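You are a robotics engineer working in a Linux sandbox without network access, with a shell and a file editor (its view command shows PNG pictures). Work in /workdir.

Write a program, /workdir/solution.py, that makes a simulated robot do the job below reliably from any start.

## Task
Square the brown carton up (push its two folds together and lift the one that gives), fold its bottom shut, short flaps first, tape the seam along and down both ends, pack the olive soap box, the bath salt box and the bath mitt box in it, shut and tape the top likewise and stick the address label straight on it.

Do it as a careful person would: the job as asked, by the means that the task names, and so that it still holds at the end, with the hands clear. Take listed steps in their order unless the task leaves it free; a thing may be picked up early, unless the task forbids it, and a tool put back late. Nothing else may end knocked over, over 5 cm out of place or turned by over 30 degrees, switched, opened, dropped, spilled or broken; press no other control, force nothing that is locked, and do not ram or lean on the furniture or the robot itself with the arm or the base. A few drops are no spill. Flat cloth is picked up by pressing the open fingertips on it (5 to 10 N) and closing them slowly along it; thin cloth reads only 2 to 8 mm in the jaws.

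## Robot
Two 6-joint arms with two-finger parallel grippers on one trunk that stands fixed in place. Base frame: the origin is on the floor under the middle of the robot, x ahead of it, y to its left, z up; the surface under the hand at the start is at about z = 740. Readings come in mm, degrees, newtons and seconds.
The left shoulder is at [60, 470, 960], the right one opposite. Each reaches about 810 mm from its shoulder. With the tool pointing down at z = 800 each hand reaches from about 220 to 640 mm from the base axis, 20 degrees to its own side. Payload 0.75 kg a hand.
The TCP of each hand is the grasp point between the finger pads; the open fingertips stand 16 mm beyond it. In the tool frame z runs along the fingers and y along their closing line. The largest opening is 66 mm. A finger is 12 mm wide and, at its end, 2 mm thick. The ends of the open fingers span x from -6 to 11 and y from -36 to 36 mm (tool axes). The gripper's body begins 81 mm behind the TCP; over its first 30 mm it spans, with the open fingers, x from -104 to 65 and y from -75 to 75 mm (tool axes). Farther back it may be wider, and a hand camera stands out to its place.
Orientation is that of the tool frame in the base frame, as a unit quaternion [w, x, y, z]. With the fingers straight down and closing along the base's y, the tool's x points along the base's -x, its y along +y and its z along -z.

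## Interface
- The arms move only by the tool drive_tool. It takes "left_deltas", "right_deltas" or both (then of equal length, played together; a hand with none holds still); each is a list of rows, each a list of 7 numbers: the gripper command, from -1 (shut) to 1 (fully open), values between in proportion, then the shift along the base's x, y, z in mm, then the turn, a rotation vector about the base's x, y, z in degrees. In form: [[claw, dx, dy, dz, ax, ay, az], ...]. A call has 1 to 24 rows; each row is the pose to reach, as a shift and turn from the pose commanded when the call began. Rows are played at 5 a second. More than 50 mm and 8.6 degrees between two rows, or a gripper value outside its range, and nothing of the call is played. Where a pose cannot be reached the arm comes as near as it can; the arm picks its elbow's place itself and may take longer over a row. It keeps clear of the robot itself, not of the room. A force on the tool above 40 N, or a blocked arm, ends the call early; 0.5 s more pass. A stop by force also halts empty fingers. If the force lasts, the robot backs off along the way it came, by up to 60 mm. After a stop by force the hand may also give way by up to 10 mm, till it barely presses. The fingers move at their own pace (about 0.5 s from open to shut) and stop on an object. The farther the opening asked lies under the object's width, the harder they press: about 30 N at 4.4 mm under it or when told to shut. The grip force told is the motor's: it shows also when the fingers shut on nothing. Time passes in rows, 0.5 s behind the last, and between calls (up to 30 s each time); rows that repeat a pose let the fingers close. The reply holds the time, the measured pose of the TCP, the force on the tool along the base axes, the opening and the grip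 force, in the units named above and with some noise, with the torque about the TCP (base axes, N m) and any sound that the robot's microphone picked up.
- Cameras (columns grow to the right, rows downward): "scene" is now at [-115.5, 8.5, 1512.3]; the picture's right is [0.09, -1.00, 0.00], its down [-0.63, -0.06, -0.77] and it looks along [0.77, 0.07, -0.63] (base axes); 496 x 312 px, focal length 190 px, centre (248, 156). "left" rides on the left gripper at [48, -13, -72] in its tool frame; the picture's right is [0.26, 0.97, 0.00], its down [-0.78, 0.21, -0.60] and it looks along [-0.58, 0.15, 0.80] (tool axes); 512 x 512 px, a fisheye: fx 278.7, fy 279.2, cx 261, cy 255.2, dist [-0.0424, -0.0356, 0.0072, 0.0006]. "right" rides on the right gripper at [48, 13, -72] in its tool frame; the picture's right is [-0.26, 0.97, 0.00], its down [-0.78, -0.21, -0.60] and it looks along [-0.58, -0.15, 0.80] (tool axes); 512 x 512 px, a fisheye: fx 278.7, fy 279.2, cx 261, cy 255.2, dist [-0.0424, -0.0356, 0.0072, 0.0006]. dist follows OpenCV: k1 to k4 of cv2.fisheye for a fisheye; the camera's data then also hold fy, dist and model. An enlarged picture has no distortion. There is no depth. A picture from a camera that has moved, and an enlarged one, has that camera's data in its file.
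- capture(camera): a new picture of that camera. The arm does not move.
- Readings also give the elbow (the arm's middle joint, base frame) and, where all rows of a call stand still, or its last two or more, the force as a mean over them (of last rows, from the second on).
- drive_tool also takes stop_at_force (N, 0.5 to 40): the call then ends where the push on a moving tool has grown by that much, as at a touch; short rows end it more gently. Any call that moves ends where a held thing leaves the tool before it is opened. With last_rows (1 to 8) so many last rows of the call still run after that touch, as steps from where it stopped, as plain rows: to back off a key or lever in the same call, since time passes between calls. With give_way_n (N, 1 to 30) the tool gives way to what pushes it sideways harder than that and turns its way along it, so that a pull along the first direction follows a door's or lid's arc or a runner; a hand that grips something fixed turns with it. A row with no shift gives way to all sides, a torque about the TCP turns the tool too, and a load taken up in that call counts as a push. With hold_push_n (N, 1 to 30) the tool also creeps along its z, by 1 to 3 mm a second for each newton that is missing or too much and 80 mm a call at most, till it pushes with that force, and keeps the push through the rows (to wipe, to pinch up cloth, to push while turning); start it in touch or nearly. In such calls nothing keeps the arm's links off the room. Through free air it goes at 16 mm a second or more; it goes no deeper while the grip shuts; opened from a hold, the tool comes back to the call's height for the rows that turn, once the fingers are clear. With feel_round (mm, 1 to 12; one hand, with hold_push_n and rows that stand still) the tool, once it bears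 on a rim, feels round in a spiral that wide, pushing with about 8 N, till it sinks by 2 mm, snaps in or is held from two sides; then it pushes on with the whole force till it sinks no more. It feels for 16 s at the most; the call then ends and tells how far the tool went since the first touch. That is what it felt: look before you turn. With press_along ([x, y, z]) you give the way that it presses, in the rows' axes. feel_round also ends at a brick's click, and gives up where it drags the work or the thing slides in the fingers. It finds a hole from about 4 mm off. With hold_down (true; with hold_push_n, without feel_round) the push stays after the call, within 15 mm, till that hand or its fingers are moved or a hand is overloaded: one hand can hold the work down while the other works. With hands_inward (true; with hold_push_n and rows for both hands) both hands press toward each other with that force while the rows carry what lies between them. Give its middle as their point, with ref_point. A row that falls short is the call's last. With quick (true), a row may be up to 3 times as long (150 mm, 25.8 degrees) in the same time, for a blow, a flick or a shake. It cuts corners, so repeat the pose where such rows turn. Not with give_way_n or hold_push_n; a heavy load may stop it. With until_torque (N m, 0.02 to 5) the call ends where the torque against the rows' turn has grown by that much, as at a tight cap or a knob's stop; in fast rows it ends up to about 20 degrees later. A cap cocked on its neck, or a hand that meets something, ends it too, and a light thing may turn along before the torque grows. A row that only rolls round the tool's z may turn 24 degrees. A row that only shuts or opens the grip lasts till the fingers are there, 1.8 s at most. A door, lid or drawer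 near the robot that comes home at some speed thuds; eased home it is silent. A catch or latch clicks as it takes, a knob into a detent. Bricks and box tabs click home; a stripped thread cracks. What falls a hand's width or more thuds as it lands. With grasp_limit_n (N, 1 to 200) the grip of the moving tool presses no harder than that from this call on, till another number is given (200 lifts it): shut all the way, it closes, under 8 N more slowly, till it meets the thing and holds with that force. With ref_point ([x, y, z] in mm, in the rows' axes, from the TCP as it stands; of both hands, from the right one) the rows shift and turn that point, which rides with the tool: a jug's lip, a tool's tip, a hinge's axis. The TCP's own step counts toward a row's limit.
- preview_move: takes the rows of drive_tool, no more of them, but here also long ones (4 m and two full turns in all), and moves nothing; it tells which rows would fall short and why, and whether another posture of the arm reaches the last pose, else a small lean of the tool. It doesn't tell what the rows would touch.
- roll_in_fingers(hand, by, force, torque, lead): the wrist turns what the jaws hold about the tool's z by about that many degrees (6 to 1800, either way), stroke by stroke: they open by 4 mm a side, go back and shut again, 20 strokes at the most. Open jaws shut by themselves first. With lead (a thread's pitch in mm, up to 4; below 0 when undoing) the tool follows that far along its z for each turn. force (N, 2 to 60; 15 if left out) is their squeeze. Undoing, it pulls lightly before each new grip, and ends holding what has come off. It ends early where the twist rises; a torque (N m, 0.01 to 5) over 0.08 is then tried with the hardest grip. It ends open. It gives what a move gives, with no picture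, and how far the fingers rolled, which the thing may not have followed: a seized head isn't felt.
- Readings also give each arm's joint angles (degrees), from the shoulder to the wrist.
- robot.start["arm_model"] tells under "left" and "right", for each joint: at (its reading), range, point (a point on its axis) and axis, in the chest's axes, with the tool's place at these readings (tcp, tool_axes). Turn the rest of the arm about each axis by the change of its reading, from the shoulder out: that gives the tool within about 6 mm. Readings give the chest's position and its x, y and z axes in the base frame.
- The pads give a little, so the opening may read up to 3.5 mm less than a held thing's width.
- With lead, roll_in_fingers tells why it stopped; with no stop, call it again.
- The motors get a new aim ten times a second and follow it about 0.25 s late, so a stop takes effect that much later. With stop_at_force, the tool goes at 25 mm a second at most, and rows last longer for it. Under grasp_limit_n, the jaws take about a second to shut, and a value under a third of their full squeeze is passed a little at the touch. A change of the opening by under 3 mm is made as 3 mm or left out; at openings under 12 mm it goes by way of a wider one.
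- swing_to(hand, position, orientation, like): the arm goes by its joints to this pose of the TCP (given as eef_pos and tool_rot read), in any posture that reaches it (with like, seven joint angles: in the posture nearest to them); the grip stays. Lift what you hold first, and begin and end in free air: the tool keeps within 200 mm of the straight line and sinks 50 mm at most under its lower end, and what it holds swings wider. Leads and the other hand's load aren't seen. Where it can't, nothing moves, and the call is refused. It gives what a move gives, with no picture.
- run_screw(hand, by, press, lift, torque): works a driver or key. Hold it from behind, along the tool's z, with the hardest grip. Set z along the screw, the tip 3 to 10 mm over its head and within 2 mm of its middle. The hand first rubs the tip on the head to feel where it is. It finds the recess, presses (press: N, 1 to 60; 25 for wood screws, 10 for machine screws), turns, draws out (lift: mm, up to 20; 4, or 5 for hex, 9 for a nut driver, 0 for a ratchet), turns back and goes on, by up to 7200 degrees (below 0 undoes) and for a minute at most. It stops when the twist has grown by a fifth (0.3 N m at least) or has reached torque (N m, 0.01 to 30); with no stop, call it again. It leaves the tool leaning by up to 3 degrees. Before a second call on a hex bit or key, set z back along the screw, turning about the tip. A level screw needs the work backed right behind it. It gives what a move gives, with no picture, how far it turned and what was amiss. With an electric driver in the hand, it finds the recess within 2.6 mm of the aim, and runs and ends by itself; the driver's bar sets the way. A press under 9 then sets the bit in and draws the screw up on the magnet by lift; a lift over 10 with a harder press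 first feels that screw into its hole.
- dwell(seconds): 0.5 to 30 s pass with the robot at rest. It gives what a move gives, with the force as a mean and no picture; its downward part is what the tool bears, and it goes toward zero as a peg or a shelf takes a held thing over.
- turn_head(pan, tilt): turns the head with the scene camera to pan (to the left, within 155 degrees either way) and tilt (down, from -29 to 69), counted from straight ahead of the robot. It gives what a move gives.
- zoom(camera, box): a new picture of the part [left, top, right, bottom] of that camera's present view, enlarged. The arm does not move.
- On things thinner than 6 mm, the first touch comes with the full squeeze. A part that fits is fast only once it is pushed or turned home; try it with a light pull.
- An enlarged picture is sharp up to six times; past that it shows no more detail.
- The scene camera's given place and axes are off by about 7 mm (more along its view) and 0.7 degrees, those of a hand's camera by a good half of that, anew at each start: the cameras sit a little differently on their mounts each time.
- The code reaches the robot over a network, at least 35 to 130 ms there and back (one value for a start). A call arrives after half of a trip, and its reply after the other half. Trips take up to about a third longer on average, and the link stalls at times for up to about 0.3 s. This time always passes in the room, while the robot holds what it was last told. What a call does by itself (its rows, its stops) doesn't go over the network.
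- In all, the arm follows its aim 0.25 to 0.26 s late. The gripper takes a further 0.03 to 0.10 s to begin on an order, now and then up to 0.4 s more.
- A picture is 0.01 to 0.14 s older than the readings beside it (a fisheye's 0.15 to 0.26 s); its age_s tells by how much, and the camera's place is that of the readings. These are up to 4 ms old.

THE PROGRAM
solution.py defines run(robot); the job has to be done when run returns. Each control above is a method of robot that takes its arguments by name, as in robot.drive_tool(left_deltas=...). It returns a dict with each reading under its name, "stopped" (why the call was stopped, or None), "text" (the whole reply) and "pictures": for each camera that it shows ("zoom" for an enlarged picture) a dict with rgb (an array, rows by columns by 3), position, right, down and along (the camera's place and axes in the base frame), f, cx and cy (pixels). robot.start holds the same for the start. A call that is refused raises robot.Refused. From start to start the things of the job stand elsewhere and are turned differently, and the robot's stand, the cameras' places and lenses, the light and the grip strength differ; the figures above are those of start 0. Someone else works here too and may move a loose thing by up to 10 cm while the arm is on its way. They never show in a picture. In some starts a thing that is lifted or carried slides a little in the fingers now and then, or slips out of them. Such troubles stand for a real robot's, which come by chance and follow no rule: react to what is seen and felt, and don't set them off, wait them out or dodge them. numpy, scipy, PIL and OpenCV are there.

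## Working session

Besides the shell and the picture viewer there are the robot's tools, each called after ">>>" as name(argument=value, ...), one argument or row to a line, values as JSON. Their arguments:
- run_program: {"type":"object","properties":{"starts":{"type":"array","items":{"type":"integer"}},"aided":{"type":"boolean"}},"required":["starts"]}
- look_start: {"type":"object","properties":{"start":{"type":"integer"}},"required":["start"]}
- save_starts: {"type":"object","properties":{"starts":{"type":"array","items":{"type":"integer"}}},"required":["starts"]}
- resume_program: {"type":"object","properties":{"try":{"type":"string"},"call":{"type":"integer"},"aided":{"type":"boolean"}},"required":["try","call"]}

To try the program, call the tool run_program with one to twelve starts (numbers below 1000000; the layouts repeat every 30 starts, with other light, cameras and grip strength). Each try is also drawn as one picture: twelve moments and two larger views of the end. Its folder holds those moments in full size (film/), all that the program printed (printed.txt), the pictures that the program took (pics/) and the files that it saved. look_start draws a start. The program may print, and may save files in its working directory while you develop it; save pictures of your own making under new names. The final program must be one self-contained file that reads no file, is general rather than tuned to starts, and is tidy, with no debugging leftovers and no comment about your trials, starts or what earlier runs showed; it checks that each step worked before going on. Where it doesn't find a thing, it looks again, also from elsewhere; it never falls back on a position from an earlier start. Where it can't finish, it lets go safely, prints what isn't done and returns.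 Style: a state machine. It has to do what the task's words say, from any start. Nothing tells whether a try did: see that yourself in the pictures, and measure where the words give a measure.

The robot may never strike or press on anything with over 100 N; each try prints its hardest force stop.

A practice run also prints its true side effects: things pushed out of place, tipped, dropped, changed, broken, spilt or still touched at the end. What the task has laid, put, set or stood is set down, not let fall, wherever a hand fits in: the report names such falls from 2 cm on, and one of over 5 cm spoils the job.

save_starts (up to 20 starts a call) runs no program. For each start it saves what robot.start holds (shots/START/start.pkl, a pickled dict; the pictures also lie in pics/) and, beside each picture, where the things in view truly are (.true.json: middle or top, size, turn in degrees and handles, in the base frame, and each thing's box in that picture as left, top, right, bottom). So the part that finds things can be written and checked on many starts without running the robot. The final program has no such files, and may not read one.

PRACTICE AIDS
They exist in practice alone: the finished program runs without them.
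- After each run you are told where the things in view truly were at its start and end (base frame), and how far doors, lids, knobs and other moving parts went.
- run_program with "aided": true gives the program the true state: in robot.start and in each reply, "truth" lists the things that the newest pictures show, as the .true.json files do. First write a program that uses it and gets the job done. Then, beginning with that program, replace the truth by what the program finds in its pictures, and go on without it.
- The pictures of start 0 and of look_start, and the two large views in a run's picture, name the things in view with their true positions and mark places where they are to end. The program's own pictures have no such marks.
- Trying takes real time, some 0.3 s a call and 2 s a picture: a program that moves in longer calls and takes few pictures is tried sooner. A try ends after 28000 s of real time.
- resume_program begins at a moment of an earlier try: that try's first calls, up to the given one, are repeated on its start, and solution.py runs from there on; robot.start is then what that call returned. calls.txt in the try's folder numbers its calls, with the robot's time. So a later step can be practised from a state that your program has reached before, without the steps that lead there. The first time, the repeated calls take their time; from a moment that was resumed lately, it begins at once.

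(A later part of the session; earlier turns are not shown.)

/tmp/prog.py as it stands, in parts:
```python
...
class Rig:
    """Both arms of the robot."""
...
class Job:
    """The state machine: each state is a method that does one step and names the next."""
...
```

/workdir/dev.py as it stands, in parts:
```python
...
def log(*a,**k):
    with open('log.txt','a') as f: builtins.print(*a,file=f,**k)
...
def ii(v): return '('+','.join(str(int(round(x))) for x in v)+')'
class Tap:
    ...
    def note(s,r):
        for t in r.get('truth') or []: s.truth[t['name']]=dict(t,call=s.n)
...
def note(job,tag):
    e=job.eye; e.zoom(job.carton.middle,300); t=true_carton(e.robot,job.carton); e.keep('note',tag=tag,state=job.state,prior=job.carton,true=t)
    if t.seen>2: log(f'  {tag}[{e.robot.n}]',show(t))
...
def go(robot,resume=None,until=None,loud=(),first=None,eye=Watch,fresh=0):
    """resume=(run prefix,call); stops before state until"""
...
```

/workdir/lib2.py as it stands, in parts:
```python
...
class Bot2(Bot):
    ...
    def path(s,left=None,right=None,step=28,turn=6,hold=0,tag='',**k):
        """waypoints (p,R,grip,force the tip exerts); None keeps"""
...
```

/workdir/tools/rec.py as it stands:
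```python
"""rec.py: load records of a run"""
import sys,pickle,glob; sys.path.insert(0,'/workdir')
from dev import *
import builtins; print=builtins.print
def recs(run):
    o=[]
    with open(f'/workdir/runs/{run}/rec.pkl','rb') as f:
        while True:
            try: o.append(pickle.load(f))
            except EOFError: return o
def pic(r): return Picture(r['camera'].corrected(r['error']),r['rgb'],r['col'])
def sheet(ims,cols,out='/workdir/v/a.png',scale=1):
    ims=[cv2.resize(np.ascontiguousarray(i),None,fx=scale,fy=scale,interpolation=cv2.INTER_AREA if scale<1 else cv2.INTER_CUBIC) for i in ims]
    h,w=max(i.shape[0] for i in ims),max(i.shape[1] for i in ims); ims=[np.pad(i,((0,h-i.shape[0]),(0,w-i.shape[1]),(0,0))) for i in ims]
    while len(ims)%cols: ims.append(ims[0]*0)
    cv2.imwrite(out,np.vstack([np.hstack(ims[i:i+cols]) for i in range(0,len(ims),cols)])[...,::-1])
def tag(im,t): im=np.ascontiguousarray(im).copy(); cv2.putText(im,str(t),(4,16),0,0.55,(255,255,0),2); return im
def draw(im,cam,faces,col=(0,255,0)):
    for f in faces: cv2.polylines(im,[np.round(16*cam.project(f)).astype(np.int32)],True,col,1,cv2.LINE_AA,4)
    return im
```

```bash
cd /workdir; for s in 1 9 12 38 54 59; do echo "--- $s"; grep -vE "^  (soap|salt|mitt|tape gun|oap box|alt box|itt box)|^\[" runs/075_start$s/log.txt | cut -c1-170 | grep -vE "^  (soap box|salt box|mitt box)" | awk '/^==/{printf "%s ", $2 $3; next} {print}' | tail -14; done
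```

```text
--- 1
  look[78] mid(467,10,746) u-87 uz=0 vz=0 th=2 B(0,0,0,0) T(0,0,0,0)  err(3,2,0) yaw-0 tilt0
slide_flat@78 raise_flap@78   look[81] mid(467,11,746) u-87 uz=0 vz=0 th=2 B(0,0,0,0) T(0,0,0,0)  ERR(3,3,0) yaw-1 th0 
  look[103] mid(469,6,746) u-87 uz=0 vz=0 th=2 B(0,0,-12,0) T(0,0,0,0)  ERR(4,0,0) yaw-0 th0 {(2, -1): 30}
open_carton@103   look[106] mid(469,7,746) u-87 uz=0 vz=0 th=2 B(0,0,-12,0) T(0,0,0,0)  ERR(4,0,0) yaw-0 th0 {(2, -1): 30}
  pushed[125] mid(459,92,813) u-86 uz=0 vz=-0 th=100 B(0,-2,-42,0) T(0,0,0,0)
  calib [20, 17] [ 0.4  0.4  0.7  2.6  4.2 -6.4] [-1.4 -0.1  0.   2.5  0.1 -1.2] [ 0.9  0.   0.2 -1.4 -2.4 -1.4] [np.float64(-0.1), np.float64(-0.6)]
  look[135] mid(536,64,785) u-120 uz=0 vz=0 th=36 B(0,0,-39,0) T(0,0,0,0)  err(0,2,0) yaw2 tilt0
make_room@135   look[138] mid(536,64,785) u-119 uz=0 vz=0 th=36 B(0,0,-39,0) T(0,0,0,0)  ERR(2,1,0) yaw2 th0 
  carried[142] mid(457,-38,797) u-91 uz=0 vz=-1 th=48 B(0,-1,-38,0) T(0,0,0,0)
  look[148] mid(461,-29,785) u-93 uz=0 vz=0 th=36 B(0,0,-39,0) T(0,0,0,0)  err(5,1,0) yaw-1 tilt0
square@148   look[151] mid(461,-29,785) u-93 uz=0 vz=0 th=36 B(0,0,-39,0) T(0,0,0,0)  ERR(4,1,1) yaw-1 th1 
  pushed[164] mid(462,86,793) u-89 uz=-0 vz=-0 th=135 B(0,-1,-39,0) T(1,0,0,0)
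  look[174] mid(532,90,813) u-125 uz=0 vz=0 th=92 B(0,0,-39,0) T(0,0,0,0)  err(1,1,0) yaw1 tilt0
stand_up@174 !! Trouble("the work is out of the left arm's reach") ['stand_up:1409', 'carry_by_flap:1380', 'choose:1151']
--- 9
slide_flat@57   look[60] mid(474,-99,746) u-72 uz=0 vz=0 th=2 B(0,0,0,0) T(0,0,0,0)  ERR(-2,1,-1) yaw-0 th0 
  look[69] mid(477,-105,746) u-72 uz=0 vz=0 th=2 B(0,0,0,0) T(0,0,0,0)  ERR(1,-4,-1) yaw-0 th0 
  look[80] mid(461,-47,746) u-92 uz=0 vz=0 th=2 B(0,0,0,0) T(0,0,0,0) 
slide_flat@80 raise_flap@80   look[83] mid(461,-47,746) u-92 uz=0 vz=0 th=2 B(0,0,0,0) T(0,0,0,0)  ERR(0,1,0) yaw-0 th0 
  look[106] mid(462,-51,746) u-93 uz=0 vz=0 th=2 B(0,0,-15,0) T(0,0,0,0)  ERR(0,-2,-1) yaw-1 th0 {(2, -1): 26}
open_carton@106   look[109] mid(462,-52,746) u-93 uz=0 vz=0 th=2 B(0,0,-15,0) T(0,0,0,0)  ERR(0,-2,-1) yaw-1 th0 {(2, -1): 26}
  pushed[129] mid(463,37,813) u-91 uz=0 vz=0 th=100 B(0,0,-41,0) T(0,0,0,0)
  calib [18, 20] [-1.1 -0.1 -0.5  2.4 -0.1 10.5] [-0.7 -0.1 -0.1  1.8 -0.4  0.3] [-0.8  0.1  0.2  1.7 -0.  -1.5] [np.float64(-0.8), np.float64(-1.2)]
  look[139] mid(511,-12,785) u-105 uz=0 vz=0 th=36 B(0,0,-39,0) T(0,0,0,0)  err(1,-2,0) yaw-1 tilt0
make_room@139   look[142] mid(511,-12,785) u-105 uz=0 vz=0 th=36 B(0,0,-39,0) T(0,0,0,0)  ERR(1,-1,1) yaw-1 th2 
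  carried[146] mid(455,-114,795) u-89 uz=-0 vz=-1 th=46 B(0,0,-39,0) T(1,0,0,0)
  look[152] mid(455,-109,782) u-89 uz=0 vz=0 th=33 B(0,0,-39,0) T(0,0,0,0)  err(1,-2,0) yaw-0 tilt0
square@152   look[155] mid(455,-110,782) u-89 uz=0 vz=0 th=33 B(0,0,-39,0) T(0,0,0,0)  ERR(1,-3,-1) yaw0 th-1 
!! Trouble('a move was stopped (out of reach)') ['square:1404', 'shear:1317', 'press:466', 'go:436', 'move:404', 'play:418', 'give_up:433']
--- 12
square@144   look[147] mid(449,-54,788) u-89 uz=0 vz=0 th=40 B(0,0,-39,0) T(0,0,0,0)  ERR(0,-1,0) yaw1 th1 
  pushed[160] mid(451,59,793) u-89 uz=-0 vz=-0 th=135 B(0,0,-38,0) T(1,0,0,0)
  look[170] mid(527,84,814) u-126 uz=0 vz=0 th=90 B(0,0,-42,0) T(0,0,0,0)  err(6,1,-3) yaw-1 tilt2
stand_up@170   look[173] mid(526,84,814) u-126 uz=0 vz=0 th=90 B(0,0,-42,0) T(0,0,0,0)  ERR(2,2,-4) yaw-1 th-2 
  carried[178] mid(364,2,893) u-31 uz=-1 vz=-82 th=90 B(1,1,-48,0) T(0,0,0,1)
  look[183] mid(365,-4,858) u-31 uz=0 vz=-90 th=88 B(0,0,-42,0) T(0,0,0,0)  err(4,1,-1) yaw0 tilt90
fold_short_flaps@183   look[186] mid(364,-4,858) u-31 uz=0 vz=-90 th=88 B(0,0,-42,0) T(0,0,0,0)  ERR(4,1,-1) yaw0 th-2 
  folded[190] mid(366,-7,859) u-31 uz=-0 vz=-90 th=87 B(-2,111,-41,110) T(-1,0,2,1)
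  over[193] mid(366,-7,859) u-31 uz=-0 vz=-90 th=87 B(-2,111,-41,105) T(-1,0,2,1)
  held[196] mid(366,-7,859) u-31 uz=-0 vz=-90 th=87 B(-2,95,-41,105) T(-1,0,2,1)
fold_near_flap@196   look[206] mid(365,-10,858) u-32 uz=0 vz=-90 th=87 B(93,90,-36,90) T(0,0,0,0)  ERR(6,3,-5) yaw-1 th-2 {(0, -1): 95, (1, -1): 25, (3, -1): 28}
fold_far_flap@206   shut[213] mid(311,-55,859) u-14 uz=0 vz=-90 th=91 B(2,65,-29,62) T(1,0,1,0)
  look[221] mid(335,-54,858) u15 uz=0 vz=-90 th=77 B(0,90,51,90) T(0,0,0,0)  err(20,25,-1) yaw27 tilt90
take_gun@221 !! Trouble('the tape gun is not to be seen') ['take_gun:1541', 'gun:85', 'gun:1102', 'find:1099', 'search:1025']
--- 38
square@148   look[151] mid(454,-112,790) u-90 uz=0 vz=0 th=42 B(0,0,-39,0) T(0,0,0,0)  ERR(2,1,-1) yaw1 th-0 
  pushed[164] mid(454,-4,793) u-88 uz=-0 vz=-0 th=135 B(0,1,-39,0) T(1,0,0,0)
  look[174] mid(552,2,813) u-118 uz=0 vz=0 th=92 B(0,0,-39,0) T(0,0,0,0)  err(2,3,0) yaw2 tilt0
stand_up@174   look[177] mid(552,3,813) u-120 uz=0 vz=0 th=92 B(0,0,-39,0) T(0,0,0,0)  ERR(3,3,0) yaw-1 th-1 
  carried[182] mid(383,-58,890) u-31 uz=0 vz=-83 th=88 B(0,1,-46,0) T(0,0,0,0)
  look[187] mid(386,-63,858) u-28 uz=0 vz=-90 th=86 B(0,0,-42,0) T(0,0,0,0)  err(4,2,-1) yaw0 tilt90
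fold_short_flaps@187   look[190] mid(385,-63,858) u-28 uz=0 vz=-90 th=86 B(0,0,-42,0) T(0,0,0,0)  ERR(3,2,-1) yaw1 th-2 
  folded[194] mid(386,-65,859) u-28 uz=-0 vz=-90 th=87 B(-2,111,-40,110) T(-1,0,0,0)
  over[197] mid(386,-64,859) u-28 uz=-0 vz=-90 th=87 B(-2,111,-40,110) T(-1,0,2,0)
  held[200] mid(386,-64,859) u-28 uz=-0 vz=-90 th=87 B(-2,91,-40,108) T(0,0,2,0)
fold_near_flap@200   look[211] mid(383,-60,858) u-30 uz=0 vz=-90 th=84 B(78,90,-42,90) T(0,0,0,0)  ERR(-1,3,0) yaw-2 th-6 {(0, -1): -12}
fold_far_flap@211   shut[218] mid(384,-63,858) u-29 uz=-0 vz=-90 th=89 B(90,90,90,90) T(-1,0,3,0)
  look[224] mid(383,-61,858) u-28 uz=0 vz=-90 th=86 B(51,90,51,90) T(0,0,0,0)  err(-3,5,-1) yaw0 tilt90
take_gun@224 !! Trouble('the tape gun is not to be seen') ['take_gun:1541', 'gun:85', 'gun:1102', 'find:1099', 'search:1025']
--- 54
square@148   look[151] mid(449,67,785) u-90 uz=0 vz=0 th=36 B(0,0,-27,0) T(0,0,0,0)  ERR(2,-4,0) yaw0 th-0 
  pushed[163] mid(449,185,793) u-89 uz=-0 vz=-0 th=135 B(0,-1,-27,0) T(0,0,0,0)
  look[173] mid(531,200,813) u-128 uz=0 vz=0 th=90 B(0,0,-27,0) T(0,0,0,0)  err(4,-1,0) yaw0 tilt0
stand_up@173   look[176] mid(531,197,813) u-128 uz=0 vz=0 th=90 B(0,0,-27,0) T(0,0,0,0)  ERR(5,-4,0) yaw-0 th-1 
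  carried[181] mid(387,58,895) u-26 uz=0 vz=-82 th=88 B(0,-1,-34,0) T(0,0,0,0)
  look[186] mid(392,51,858) u-27 uz=0 vz=-90 th=86 B(0,0,-27,0) T(0,0,0,0)  err(3,1,-1) yaw-1 tilt90
fold_short_flaps@186   look[189] mid(389,51,858) u-26 uz=0 vz=-90 th=86 B(0,0,-27,0) T(0,0,0,0)  ERR(3,-1,-1) yaw0 th-1 
  folded[193] mid(392,37,862) u1 uz=-2 vz=-86 th=34 B(-2,1,-31,2) T(0,0,0,0)
  over[196] mid(465,82,849) u27 uz=-14 vz=-46 th=19 B(2,1,-31,0) T(1,0,0,0)
  held[199] mid(478,47,791) u32 uz=-0 vz=-0 th=43 B(1,0,-30,-1) T(1,1,0,0)
fold_near_flap@199   look[210] mid(402,15,858) u-60 uz=0 vz=-90 th=99 B(3,90,-57,90) T(0,0,0,0)  ERR(-75,-32,66) yaw-92 th55 {(2, -1): -27, (3, -1): 91}
fold_far_flap@210   shut[217] mid(477,47,792) u32 uz=0 vz=-0 th=44 B(1,90,-30,-1) T(1,1,0,0)
  look[223] mid(410,24,858) u-67 uz=0 vz=-90 th=101 B(15,90,-3,90) T(0,0,0,0)  err(-84,-36,116) yaw81 tilt0
take_gun@223 !! Trouble('the tape gun is not to be seen') ['take_gun:1541', 'gun:85', 'gun:1102', 'find:1099', 'search:1025']
--- 59
square@141   look[144] mid(453,12,787) u-90 uz=0 vz=0 th=38 B(0,0,-39,0) T(0,0,0,0)  ERR(5,1,1) yaw0 th2 
  pushed[156] mid(450,127,793) u-88 uz=-0 vz=-0 th=135 B(0,0,-39,0) T(1,0,0,0)
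  look[166] mid(530,131,813) u-120 uz=0 vz=0 th=92 B(0,0,-42,0) T(0,0,0,0)  err(8,-2,-3) yaw-0 tilt2
stand_up@166   look[169] mid(530,131,813) u-120 uz=0 vz=0 th=91 B(0,0,-42,0) T(0,0,0,0)  ERR(8,2,-3) yaw-1 th1 
  carried[174] mid(359,0,902) u-32 uz=-2 vz=-86 th=89 B(1,0,-44,0) T(0,0,0,0)
  look[179] mid(364,1,858) u-33 uz=0 vz=-90 th=88 B(0,0,-42,0) T(0,0,0,0)  err(6,3,-1) yaw-1 tilt90
fold_short_flaps@179   look[182] mid(359,-1,858) u-32 uz=0 vz=-90 th=88 B(0,0,-42,0) T(0,0,0,0)  ERR(4,0,-1) yaw-0 th-1 
  folded[186] mid(362,-3,859) u-32 uz=-0 vz=-90 th=87 B(-2,111,-41,109) T(-1,0,2,0)
  over[189] mid(362,-3,859) u-32 uz=-0 vz=-90 th=87 B(-2,111,-41,106) T(-1,0,2,0)
  held[192] mid(362,-3,859) u-32 uz=0 vz=-90 th=87 B(-2,96,-41,106) T(-1,0,2,0)
fold_near_flap@192   look[200] mid(369,-5,858) u-32 uz=0 vz=-90 th=88 B(-60,90,-45,90) T(0,0,0,0)  ERR(8,0,0) yaw0 th0 {(0, -1): -150}
fold_far_flap@200   shut[207] mid(361,-5,858) u-32 uz=-0 vz=-90 th=87 B(90,90,90,90) T(0,0,0,0)
  look[213] mid(364,-5,858) u-32 uz=0 vz=-90 th=87 B(54,90,51,90) T(0,0,0,0)  err(3,0,-1) yaw0 tilt90
take_gun@213 !! Trouble('the tape gun is not to be seen') ['take_gun:1541', 'gun:85', 'gun:1102', 'find:1099', 'search:1025']
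```

```bash
cd /workdir; ls runs/075_start12 runs/075_start12/film | head -60; sed -n 155,172p runs/075_start12/calls.txt | cut -c1-200; grep -E "^\[" runs/075_start12/log.txt | cut -c1-200 | head -20
```

```text
runs/075_start12:
calls.txt
film
film.png
log.txt
pics
printed.txt
rec.pkl
solution.py
state0.pkl
state131.pkl
state144.pkl
state170.pkl
state183.pkl
state196.pkl
state206.pkl
state221.pkl
state46.pkl
state57.pkl
state76.pkl
state98.pkl

runs/075_start12/film:
00_0s.png
01_17s.png
02_37s.png
03_61s.png
04_86s.png
05_110s.png
06_132s.png
07_167s.png
08_209s.png
09_291s.png
10_344s.png
11_382s.png
155 221.2 s drive_tool
156 222.6 s drive_tool
157 228.0 s drive_tool
158 231.2 s drive_tool
159 259.9 s dwell
160 260.0 s zoom
161 264.0 s drive_tool
162 265.6 s drive_tool
163 266.9 s drive_tool
164 268.5 s drive_tool
165 269.7 s drive_tool
166 271.9 s swing_to
167 275.1 s swing_to
168 275.2 s zoom
169 275.5 s zoom
170 275.8 s zoom
171 278.3 s swing_to
172 279.8 s drive_tool
```

View /workdir/runs/075_start12/film.png

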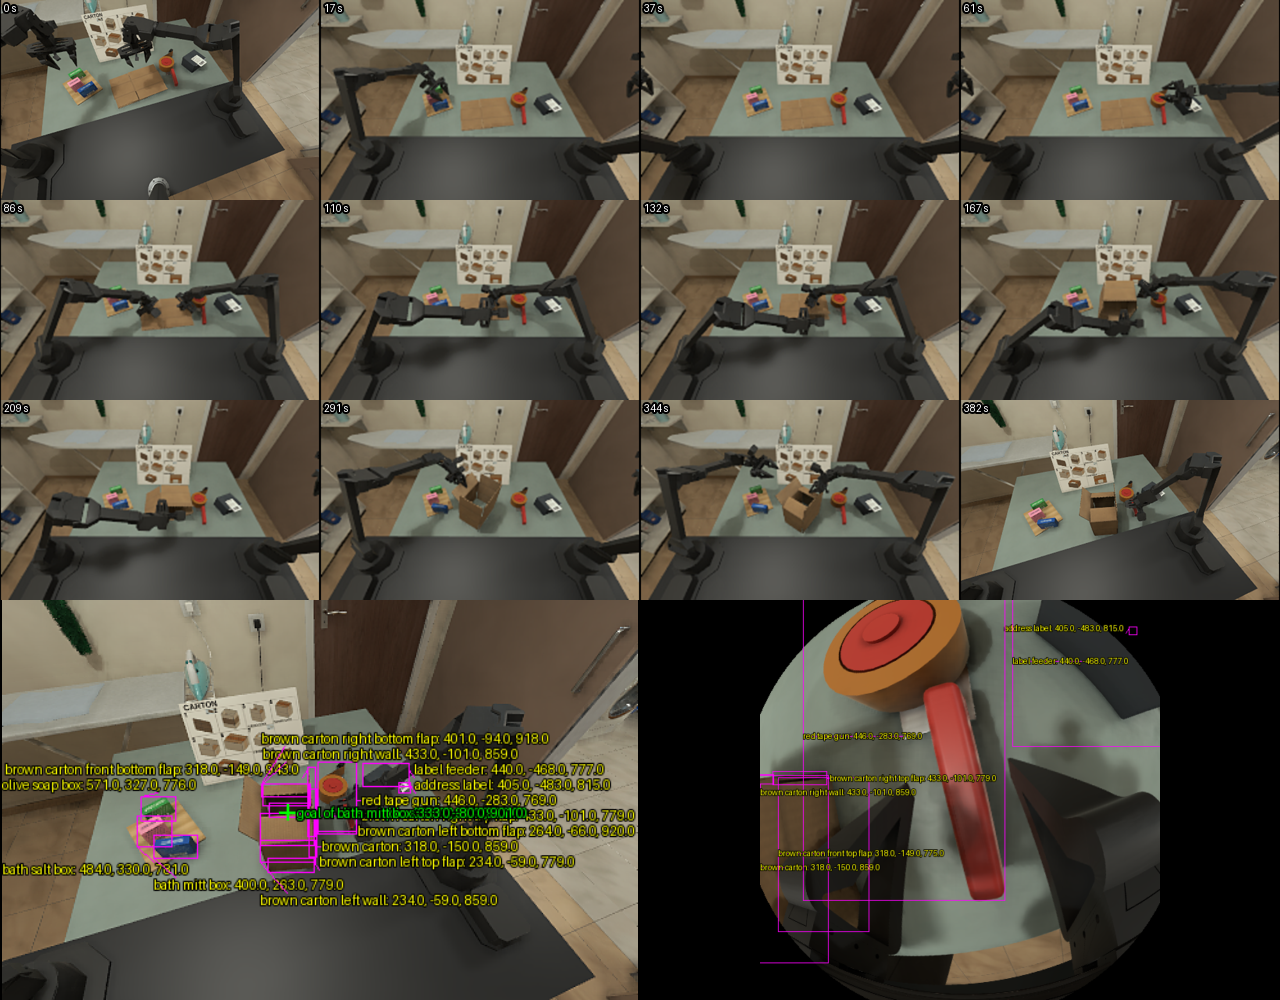

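```bash
cd /workdir; cat > solution.py <<'E'
import sys; sys.path.insert(0,'/workdir')
from dev import *
def run(robot):
    mv=Rig.move; sw=Rig.swing; J=[]
    st=Job.step
    def step(j): J[:]=[j]; st(j)
    Job.step=step
    def move(r,*a,**k):
        mv(r,*a,**k)
        if r.robot.n>=160: note(J[0],'m'); log('   L',ii(r.left.tip),ii(r.left.lag),'R',ii(r.right.tip))
    def swing(r,*a,**k):
        sw(r,*a,**k)
        if r.robot.n>=160: note(J[0],'s')
    Rig.move=move; Rig.swing=swing
    go(robot,resume=('075_start12',144),until='stand_up')
E
```

```text
(no output)
```

>>> resume_program(
  try="075_start12",
  call=144,
  aided=true,
)

```text
start 12: the program ran to its end; ended at 277 s after 33 calls; force stops 0; side effects: none; picture: runs/076_start12/film.png
truly, at the start (base frame, mm): brown carton middle [385.0, 28.0, 742.0], turned -84.0 degrees; olive soap box middle [571.0, 327.0, 776.0], turned 115.0 degrees; brown carton inside top [343.0, 24.0, 813.0], turned -84.0 degrees; bath salt box middle [484.0, 330.0, 781.0], turned 115.0 degrees; bath mitt box middle [428.0, 266.0, 779.0], turned 115.0 degrees; address label middle [405.0, -483.0, 815.0], turned -67.0 degrees; brown carton back bottom flap middle [317.0, -120.0, 751.0], turned to 0.0 degrees (shut 90.0, open 0.0); brown carton back wall middle [400.0, -111.0, 751.0], turned to 178.0 degrees (shut 90.0, open 0.0); brown carton front bottom flap middle [302.0, 19.0, 742.0], turned to 0.0 degrees (shut 90.0, open 0.0); brown carton left bottom flap middle [302.0, 49.0, 748.0], turned to 0.0 degrees (shut 90.0, open 0.0); brown carton left wall middle [382.0, 58.0, 748.0], turned to 2.0 degrees (shut 90.0, open 0.0); brown carton back top flap middle [484.0, -102.0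, 751.0], turned to 0.0 degrees (shut 90.0, open 0.0); brown carton front top flap middle [468.0, 38.0, 742.0], turned to 0.0 degrees (shut 90.0, open 0.0); brown carton left top flap middle [461.0, 67.0, 748.0], turned to 0.0 degrees (shut 90.0, open 0.0); red tape gun middle [446.0, -283.0, 769.0], turned -7.0 degrees; gift board middle [492.0, 312.0, 744.0], turned 115.0 degrees
truly, at the end (base frame, mm): brown carton middle [523.0, 66.0, 744.0], turned -121.0 degrees; olive soap box middle [571.0, 327.0, 776.0], turned 115.0 degrees; brown carton inside top [489.0, 86.0, 818.0], turned -121.0 degrees; bath salt box middle [484.0, 330.0, 781.0], turned 115.0 degrees; bath mitt box middle [428.0, 266.0, 779.0], turned 115.0 degrees; address label middle [405.0, -483.0, 815.0], turned -67.0 degrees; label feeder middle [440.0, -468.0, 777.0], turned -67.0 degrees
truly, parts that move: brown carton back bottom flap turns from 90 (shut) to 0 (open) degrees: 0 at the start, -86.6 to 0.6 on the way, -38.4 at the end; brown carton back wall turns from 90 (shut) to 0 (open) degrees: 178 at the start, 45 to 178 on the way, 89.1 at the end; brown carton front bottom flap turns from 90 (shut) to 0 (open) degrees: 0 at the start, -0.1 to 0.8 on the way, -0 at the end; brown carton left bottom flap turns from 90 (shut) to 0 (open) degrees: 0 at the start, 0 to 0 on the way, -0 at the end; brown carton left wall turns from 90 (shut) to 0 (open) degrees: 2 at the start, 2 to 135 on the way, 90.9 at the end; brown carton back top flap turns from 90 (shut) to 0 (open) degrees: 0 at the start, 0 to 0 on the way, 0 at the end; brown carton front top flap turns from 90 (shut) to 0 (open) degrees: 0 at the start, 0 to 1.2 on the way, 1.2 at the end; brown carton left top flap turns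 from 90 (shut) to 0 (open) degrees: 0 at the start, 0 to 0 on the way, 0 at the end
```

```bash
cd /workdir; R=$(ls -dt runs/*/ | head -1); cut -c1-150 $R/log.txt | tail -20; cat > /tmp/s.py <<E
import sys; sys.path.insert(0,'/workdir/tools')
from rec import *
R=[r for r in recs('$(basename $R)') if r['kind']=='note']
sheet([tag(r['rgb'],r['call']) for r in R],3,scale=0.8)
E
python3 /tmp/s.py
```

```text
== square @144
  look[147] mid(450,-55,788) u-89 uz=0 vz=0 th=40 B(0,0,-39,0) T(0,0,0,0)  ERR(0,-2,0) yaw1 th0 
  pushed[160] mid(451,59,793) u-88 uz=-0 vz=-0 th=135 B(0,-1,-38,0) T(1,0,0,0)
  m[162] mid(452,12,814) u-88 uz=-0 vz=0 th=92 B(0,-1,-38,0) T(1,0,0,0)
   L (347,-2,743) (-2,-6,0) R (431,-156,900)
  m[164] mid(455,4,816) u-90 uz=1 vz=-1 th=92 B(1,-1,-38,0) T(1,0,0,0)
   L (348,-8,750) (-3,0,-5) R (431,-156,901)
  m[166] mid(444,5,814) u-90 uz=0 vz=0 th=91 B(0,-1,-38,0) T(1,0,0,0)
   L (343,-6,749) (-1,0,0) R (431,-156,901)
  m[168] mid(435,4,814) u-90 uz=0 vz=-0 th=91 B(0,-1,-38,0) T(0,0,0,0)
   L (318,-5,765) (0,-1,1) R (431,-156,901)
  m[170] mid(435,4,814) u-90 uz=0 vz=-0 th=91 B(0,-1,-38,0) T(1,0,0,0)
   L (318,-6,826) (0,0,1) R (429,-157,967)
  s[172] mid(435,4,814) u-90 uz=0 vz=-0 th=91 B(0,-1,-38,0) T(1,0,0,0)
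  look[177] mid(529,68,813) u-121 uz=0 vz=0 th=90 B(0,0,-45,0) T(0,0,0,0)  err(5,1,-2) yaw0 tilt2
== stand_up @177
```

View /workdir/v/a.png

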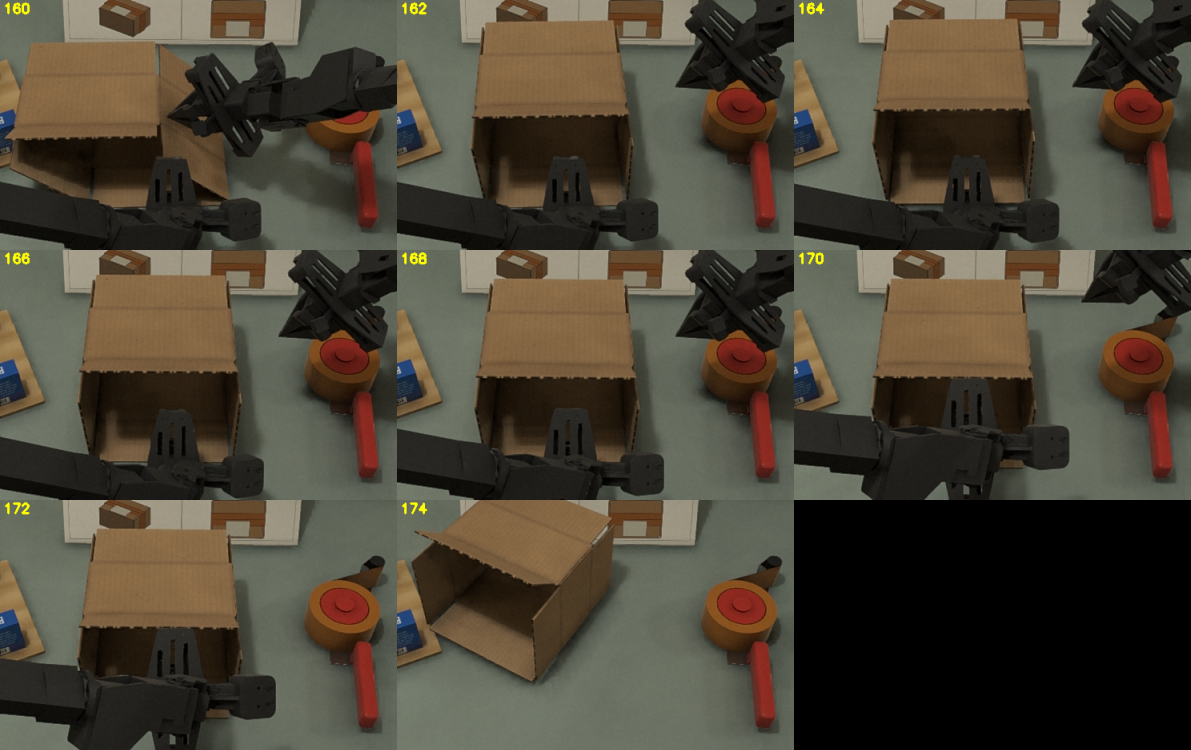

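```bash
cd /workdir; grep -E "^\[" runs/075_start9/log.txt | cut -c1-420 | tail -3; grep -E "^\[" runs/075_start{12,54,1,38,59}/log.txt | cut -c1-250; grep -E "calib|raise_flap|look\[(7|8|9|10)" runs/075_start54/log.txt | cut -c1-200; cat > /tmp/s.py <<E
import sys; sys.path.insert(0,'/workdir/tools')
from rec import *
R=[r for r in recs('075_start12') if 186<=r['call']<=206]+[r for r in recs('075_start54') if 186<=r['call']<=196]
sheet([tag(r['rgb'],r['call']) for r in R],3,scale=0.8)
E
python3 /tmp/s.py
```

```text
[161] drive L p(337,-63,757) e[-1.5 -6.1  2.8] F(5,-8,21) w0.0 left hand out of reach, approached as far as the arm can: row 5 (row 5: the arm would meet the robot's body; short by 6.0 mm and 1.0 degrees)
== calibrate @0
  calib [20, 19] [ 0.3 -0.  -0.6 -5.8  5.9 13.2] [ 1.5  0.  -0.1 -2.5 -1.4 -0.9] [-1.5 -0.2 -0.2  2.4  1.6 -4.5] []
  look[78] mid(446,109,746) u-90 uz=0 vz=0 th=2 B(0,0,0,0) T(0,0,0,0) 
== raise_flap @78
  look[81] mid(447,110,746) u-90 uz=0 vz=0 th=2 B(0,0,0,0) T(0,0,0,0)  ERR(3,-3,0) yaw-1 th0 
  look[102] mid(462,101,746) u-93 uz=0 vz=0 th=2 B(0,0,-27,0) T(0,0,0,0)  ERR(5,-4,0) yaw-0 th0 
  look[105] mid(462,103,746) u-93 uz=0 vz=0 th=2 B(0,0,-27,0) T(0,0,0,0)  ERR(6,-1,0) yaw-0 th0 
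  calib [20, 18] [ 0.4 -0.1 -0.6 -6.8  5.5 13.2] [ 1.4  0.2 -0.1 -2.5 -1.4 -1. ] [-1.5 -0.3 -0.1  2.4  1.6 -4.4] [np.float64(0.7), np.float64(-0.1)]
```

View /workdir/v/a.png

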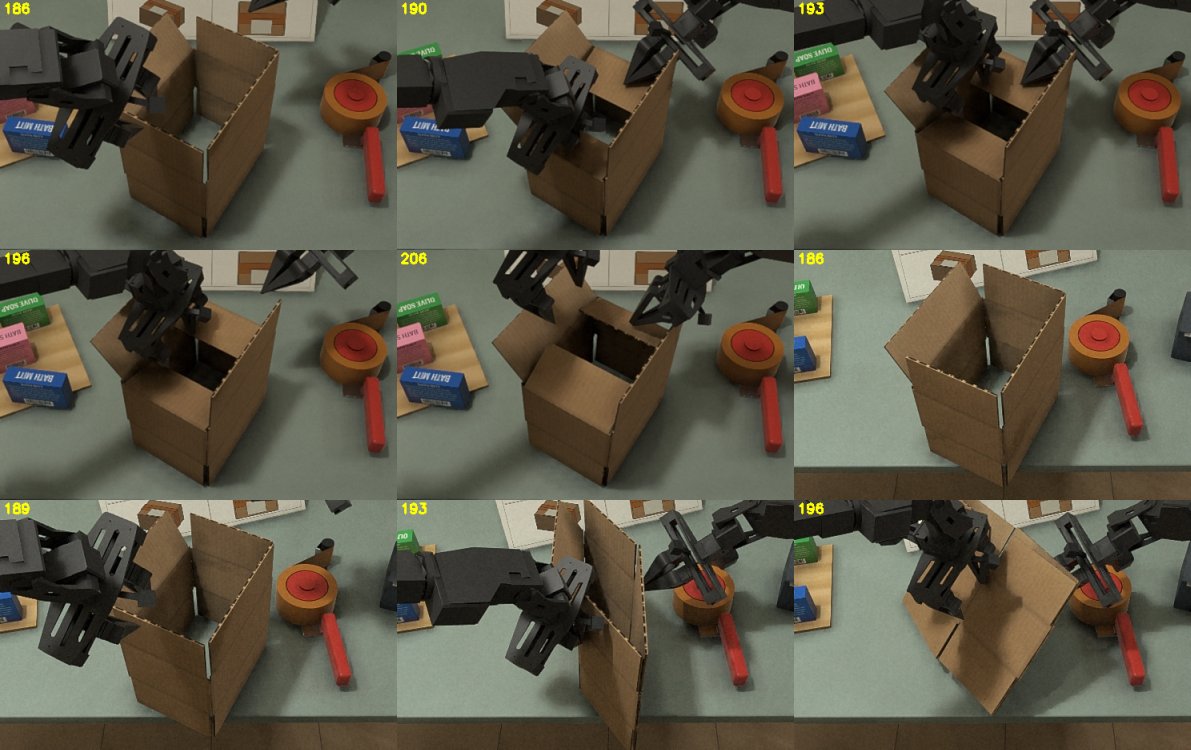

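```bash
cd /workdir; for s in 075_start1 075_start9 075_start12 075_start38 075_start54 075_start59 072_start3; do echo "--- $s: " $(grep -oE "^  (tape gun|soap box|salt box|mitt box)\[[0-9]+\].*err\([-0-9,]+\)" runs/$s/log.txt | sed -E 's/^  (....).*err/\1/' | head -5) " | " $(grep -E "^  (flat|look)" runs/$s/log.txt | sed -E 's/.*vz=(-?[0-9]+) th=([0-9]+).*(ERR|err)(\([-0-9,]+\)).*/\1,\2\4/' | grep -v look | grep -v flat | awk 'NR%2==1'); grep calib runs/$s/log.txt | tail -1 | cut -c1-150; done
```

```text
--- 075_start1:  soap(0,3) salt(0,2) mitt(1,2)  |  0,2(4,0,0) 0,2(2,2,0) 0,2(3,3,0) 0,2(4,0,0) 0,36(2,1,0) 0,36(4,1,1)
  calib [20, 17] [ 0.4  0.4  0.7  2.6  4.2 -6.4] [-1.4 -0.1  0.   2.5  0.1 -1.2] [ 0.9  0.   0.2 -1.4 -2.4 -1.4] [np.float64(-0.1), np.float64(-0.6)]
--- 075_start9:  soap(-1,0) salt(-1,-2) mitt(-1,-2)  |  0,2(1,-2,0) 0,2(1,-4,-1) 0,2(0,-2,-1) 0,36(1,-2,0) 0,33(1,-2,0)
  calib [18, 20] [-1.1 -0.1 -0.5  2.4 -0.1 10.5] [-0.7 -0.1 -0.1  1.8 -0.4  0.3] [-0.8  0.1  0.2  1.7 -0.  -1.5] [np.float64(-0.8), np.float64(-1.2)]
--- 075_start12:  soap(2,0) salt(0,0) mitt(1,1)  |  0,2(4,0,0) 0,2(2,0,-1) 0,2(2,0,-1) 0,2(5,-1,-1) 0,41(0,0,2) 0,40(0,-1,0) 0,90(2,2,-4) -90,88(4,1,-1) -90,77(20,25,-1)
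  calib [20, 18] [-0.1 -0.2  0.3  0.5 -0.  -5.4] [ 0.5  0.1  0.2 -1.4 -0.4  0.6] [ 1.6  0.1 -0.1 -3.8 -0.8 -4.3] [np.float64(0.5), np.float64(0.3)]
--- 075_start38:  soap(0,3) salt(0,1) mitt(2,2)  |  0,2(3,0,0) 0,2(3,2,-1) 0,2(5,1,0) 0,44(2,2,2) 0,42(2,1,-1) 0,92(3,3,0) -90,86(3,2,-1) -90,86(-3,5,-1)
  calib [18, 19] [ 0.2 -0.5  0.4  0.5  5.  -5.8] [-0.7 -0.  -0.2  1.   0.5  0.7] [-0.2 -0.2  0.2  1.  -1.7 -2.9] [np.float64(-0.0), np.float64(-0.3)]
--- 075_start54:  soap(7,-3) salt(7,-2) mitt(5,-2)  |  0,2(2,-1,0) 0,2(3,-3,0) 0,2(6,-1,0) 0,37(2,-4,0) 0,36(2,-4,0) 0,90(5,-4,0) -90,86(3,-1,-1) -90,101(-84,-36,116)
  calib [20, 18] [ 0.4 -0.1 -0.6 -6.8  5.5 13.2] [ 1.4  0.2 -0.1 -2.5 -1.4 -1. ] [-1.5 -0.3 -0.1  2.4  1.6 -4.4] [np.float64(0.7), np.float64(-0.1)]
--- 075_start59:  soap(7,4) salt(7,3) mitt(5,2)  |  0,2(8,0,0) 0,2(7,1,-1) 0,2(8,0,-1) 0,2(9,1,-1) 0,38(4,1,2) 0,38(5,1,1) 0,91(8,2,-3) -90,88(4,0,-1) -90,87(3,0,-1)
  calib [20, 18] [-0.4  0.5  0.3 -3.9  0.9 14.5] [-0.3 -0.1 -0.2  0.4 -0.5 -2.3] [-0.5 -0.1 -0.3  1.8 -1.2 -1.8] [np.float64(0.5), np.float64(0.3)]
--- 072_start3:  soap(3,-1) salt(3,-1) mitt(4,-1) soap(4,1) salt(3,-2)  |  0,2(3,-1,0) 0,38(1,-5,0) 0,91(3,0,0) -90,88(3,-1,0) -90,88(0,-1,0) 90,89(1,-1,2) 90,89(-2,0,2) 90,90(0,0,2) 90,90(-5,0,2) 90,90(-3,-1,2)
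  calib [np.int64(19), np.int64(20)] [ -0.6  -0.4  -0.2   1.1   2.6 -15.8] [-0.  -0.1 -0.1  0.7 -0.3 -0.4] [-0.8 -0.2  0.   1.2  1.   0.5] [np.float64
```

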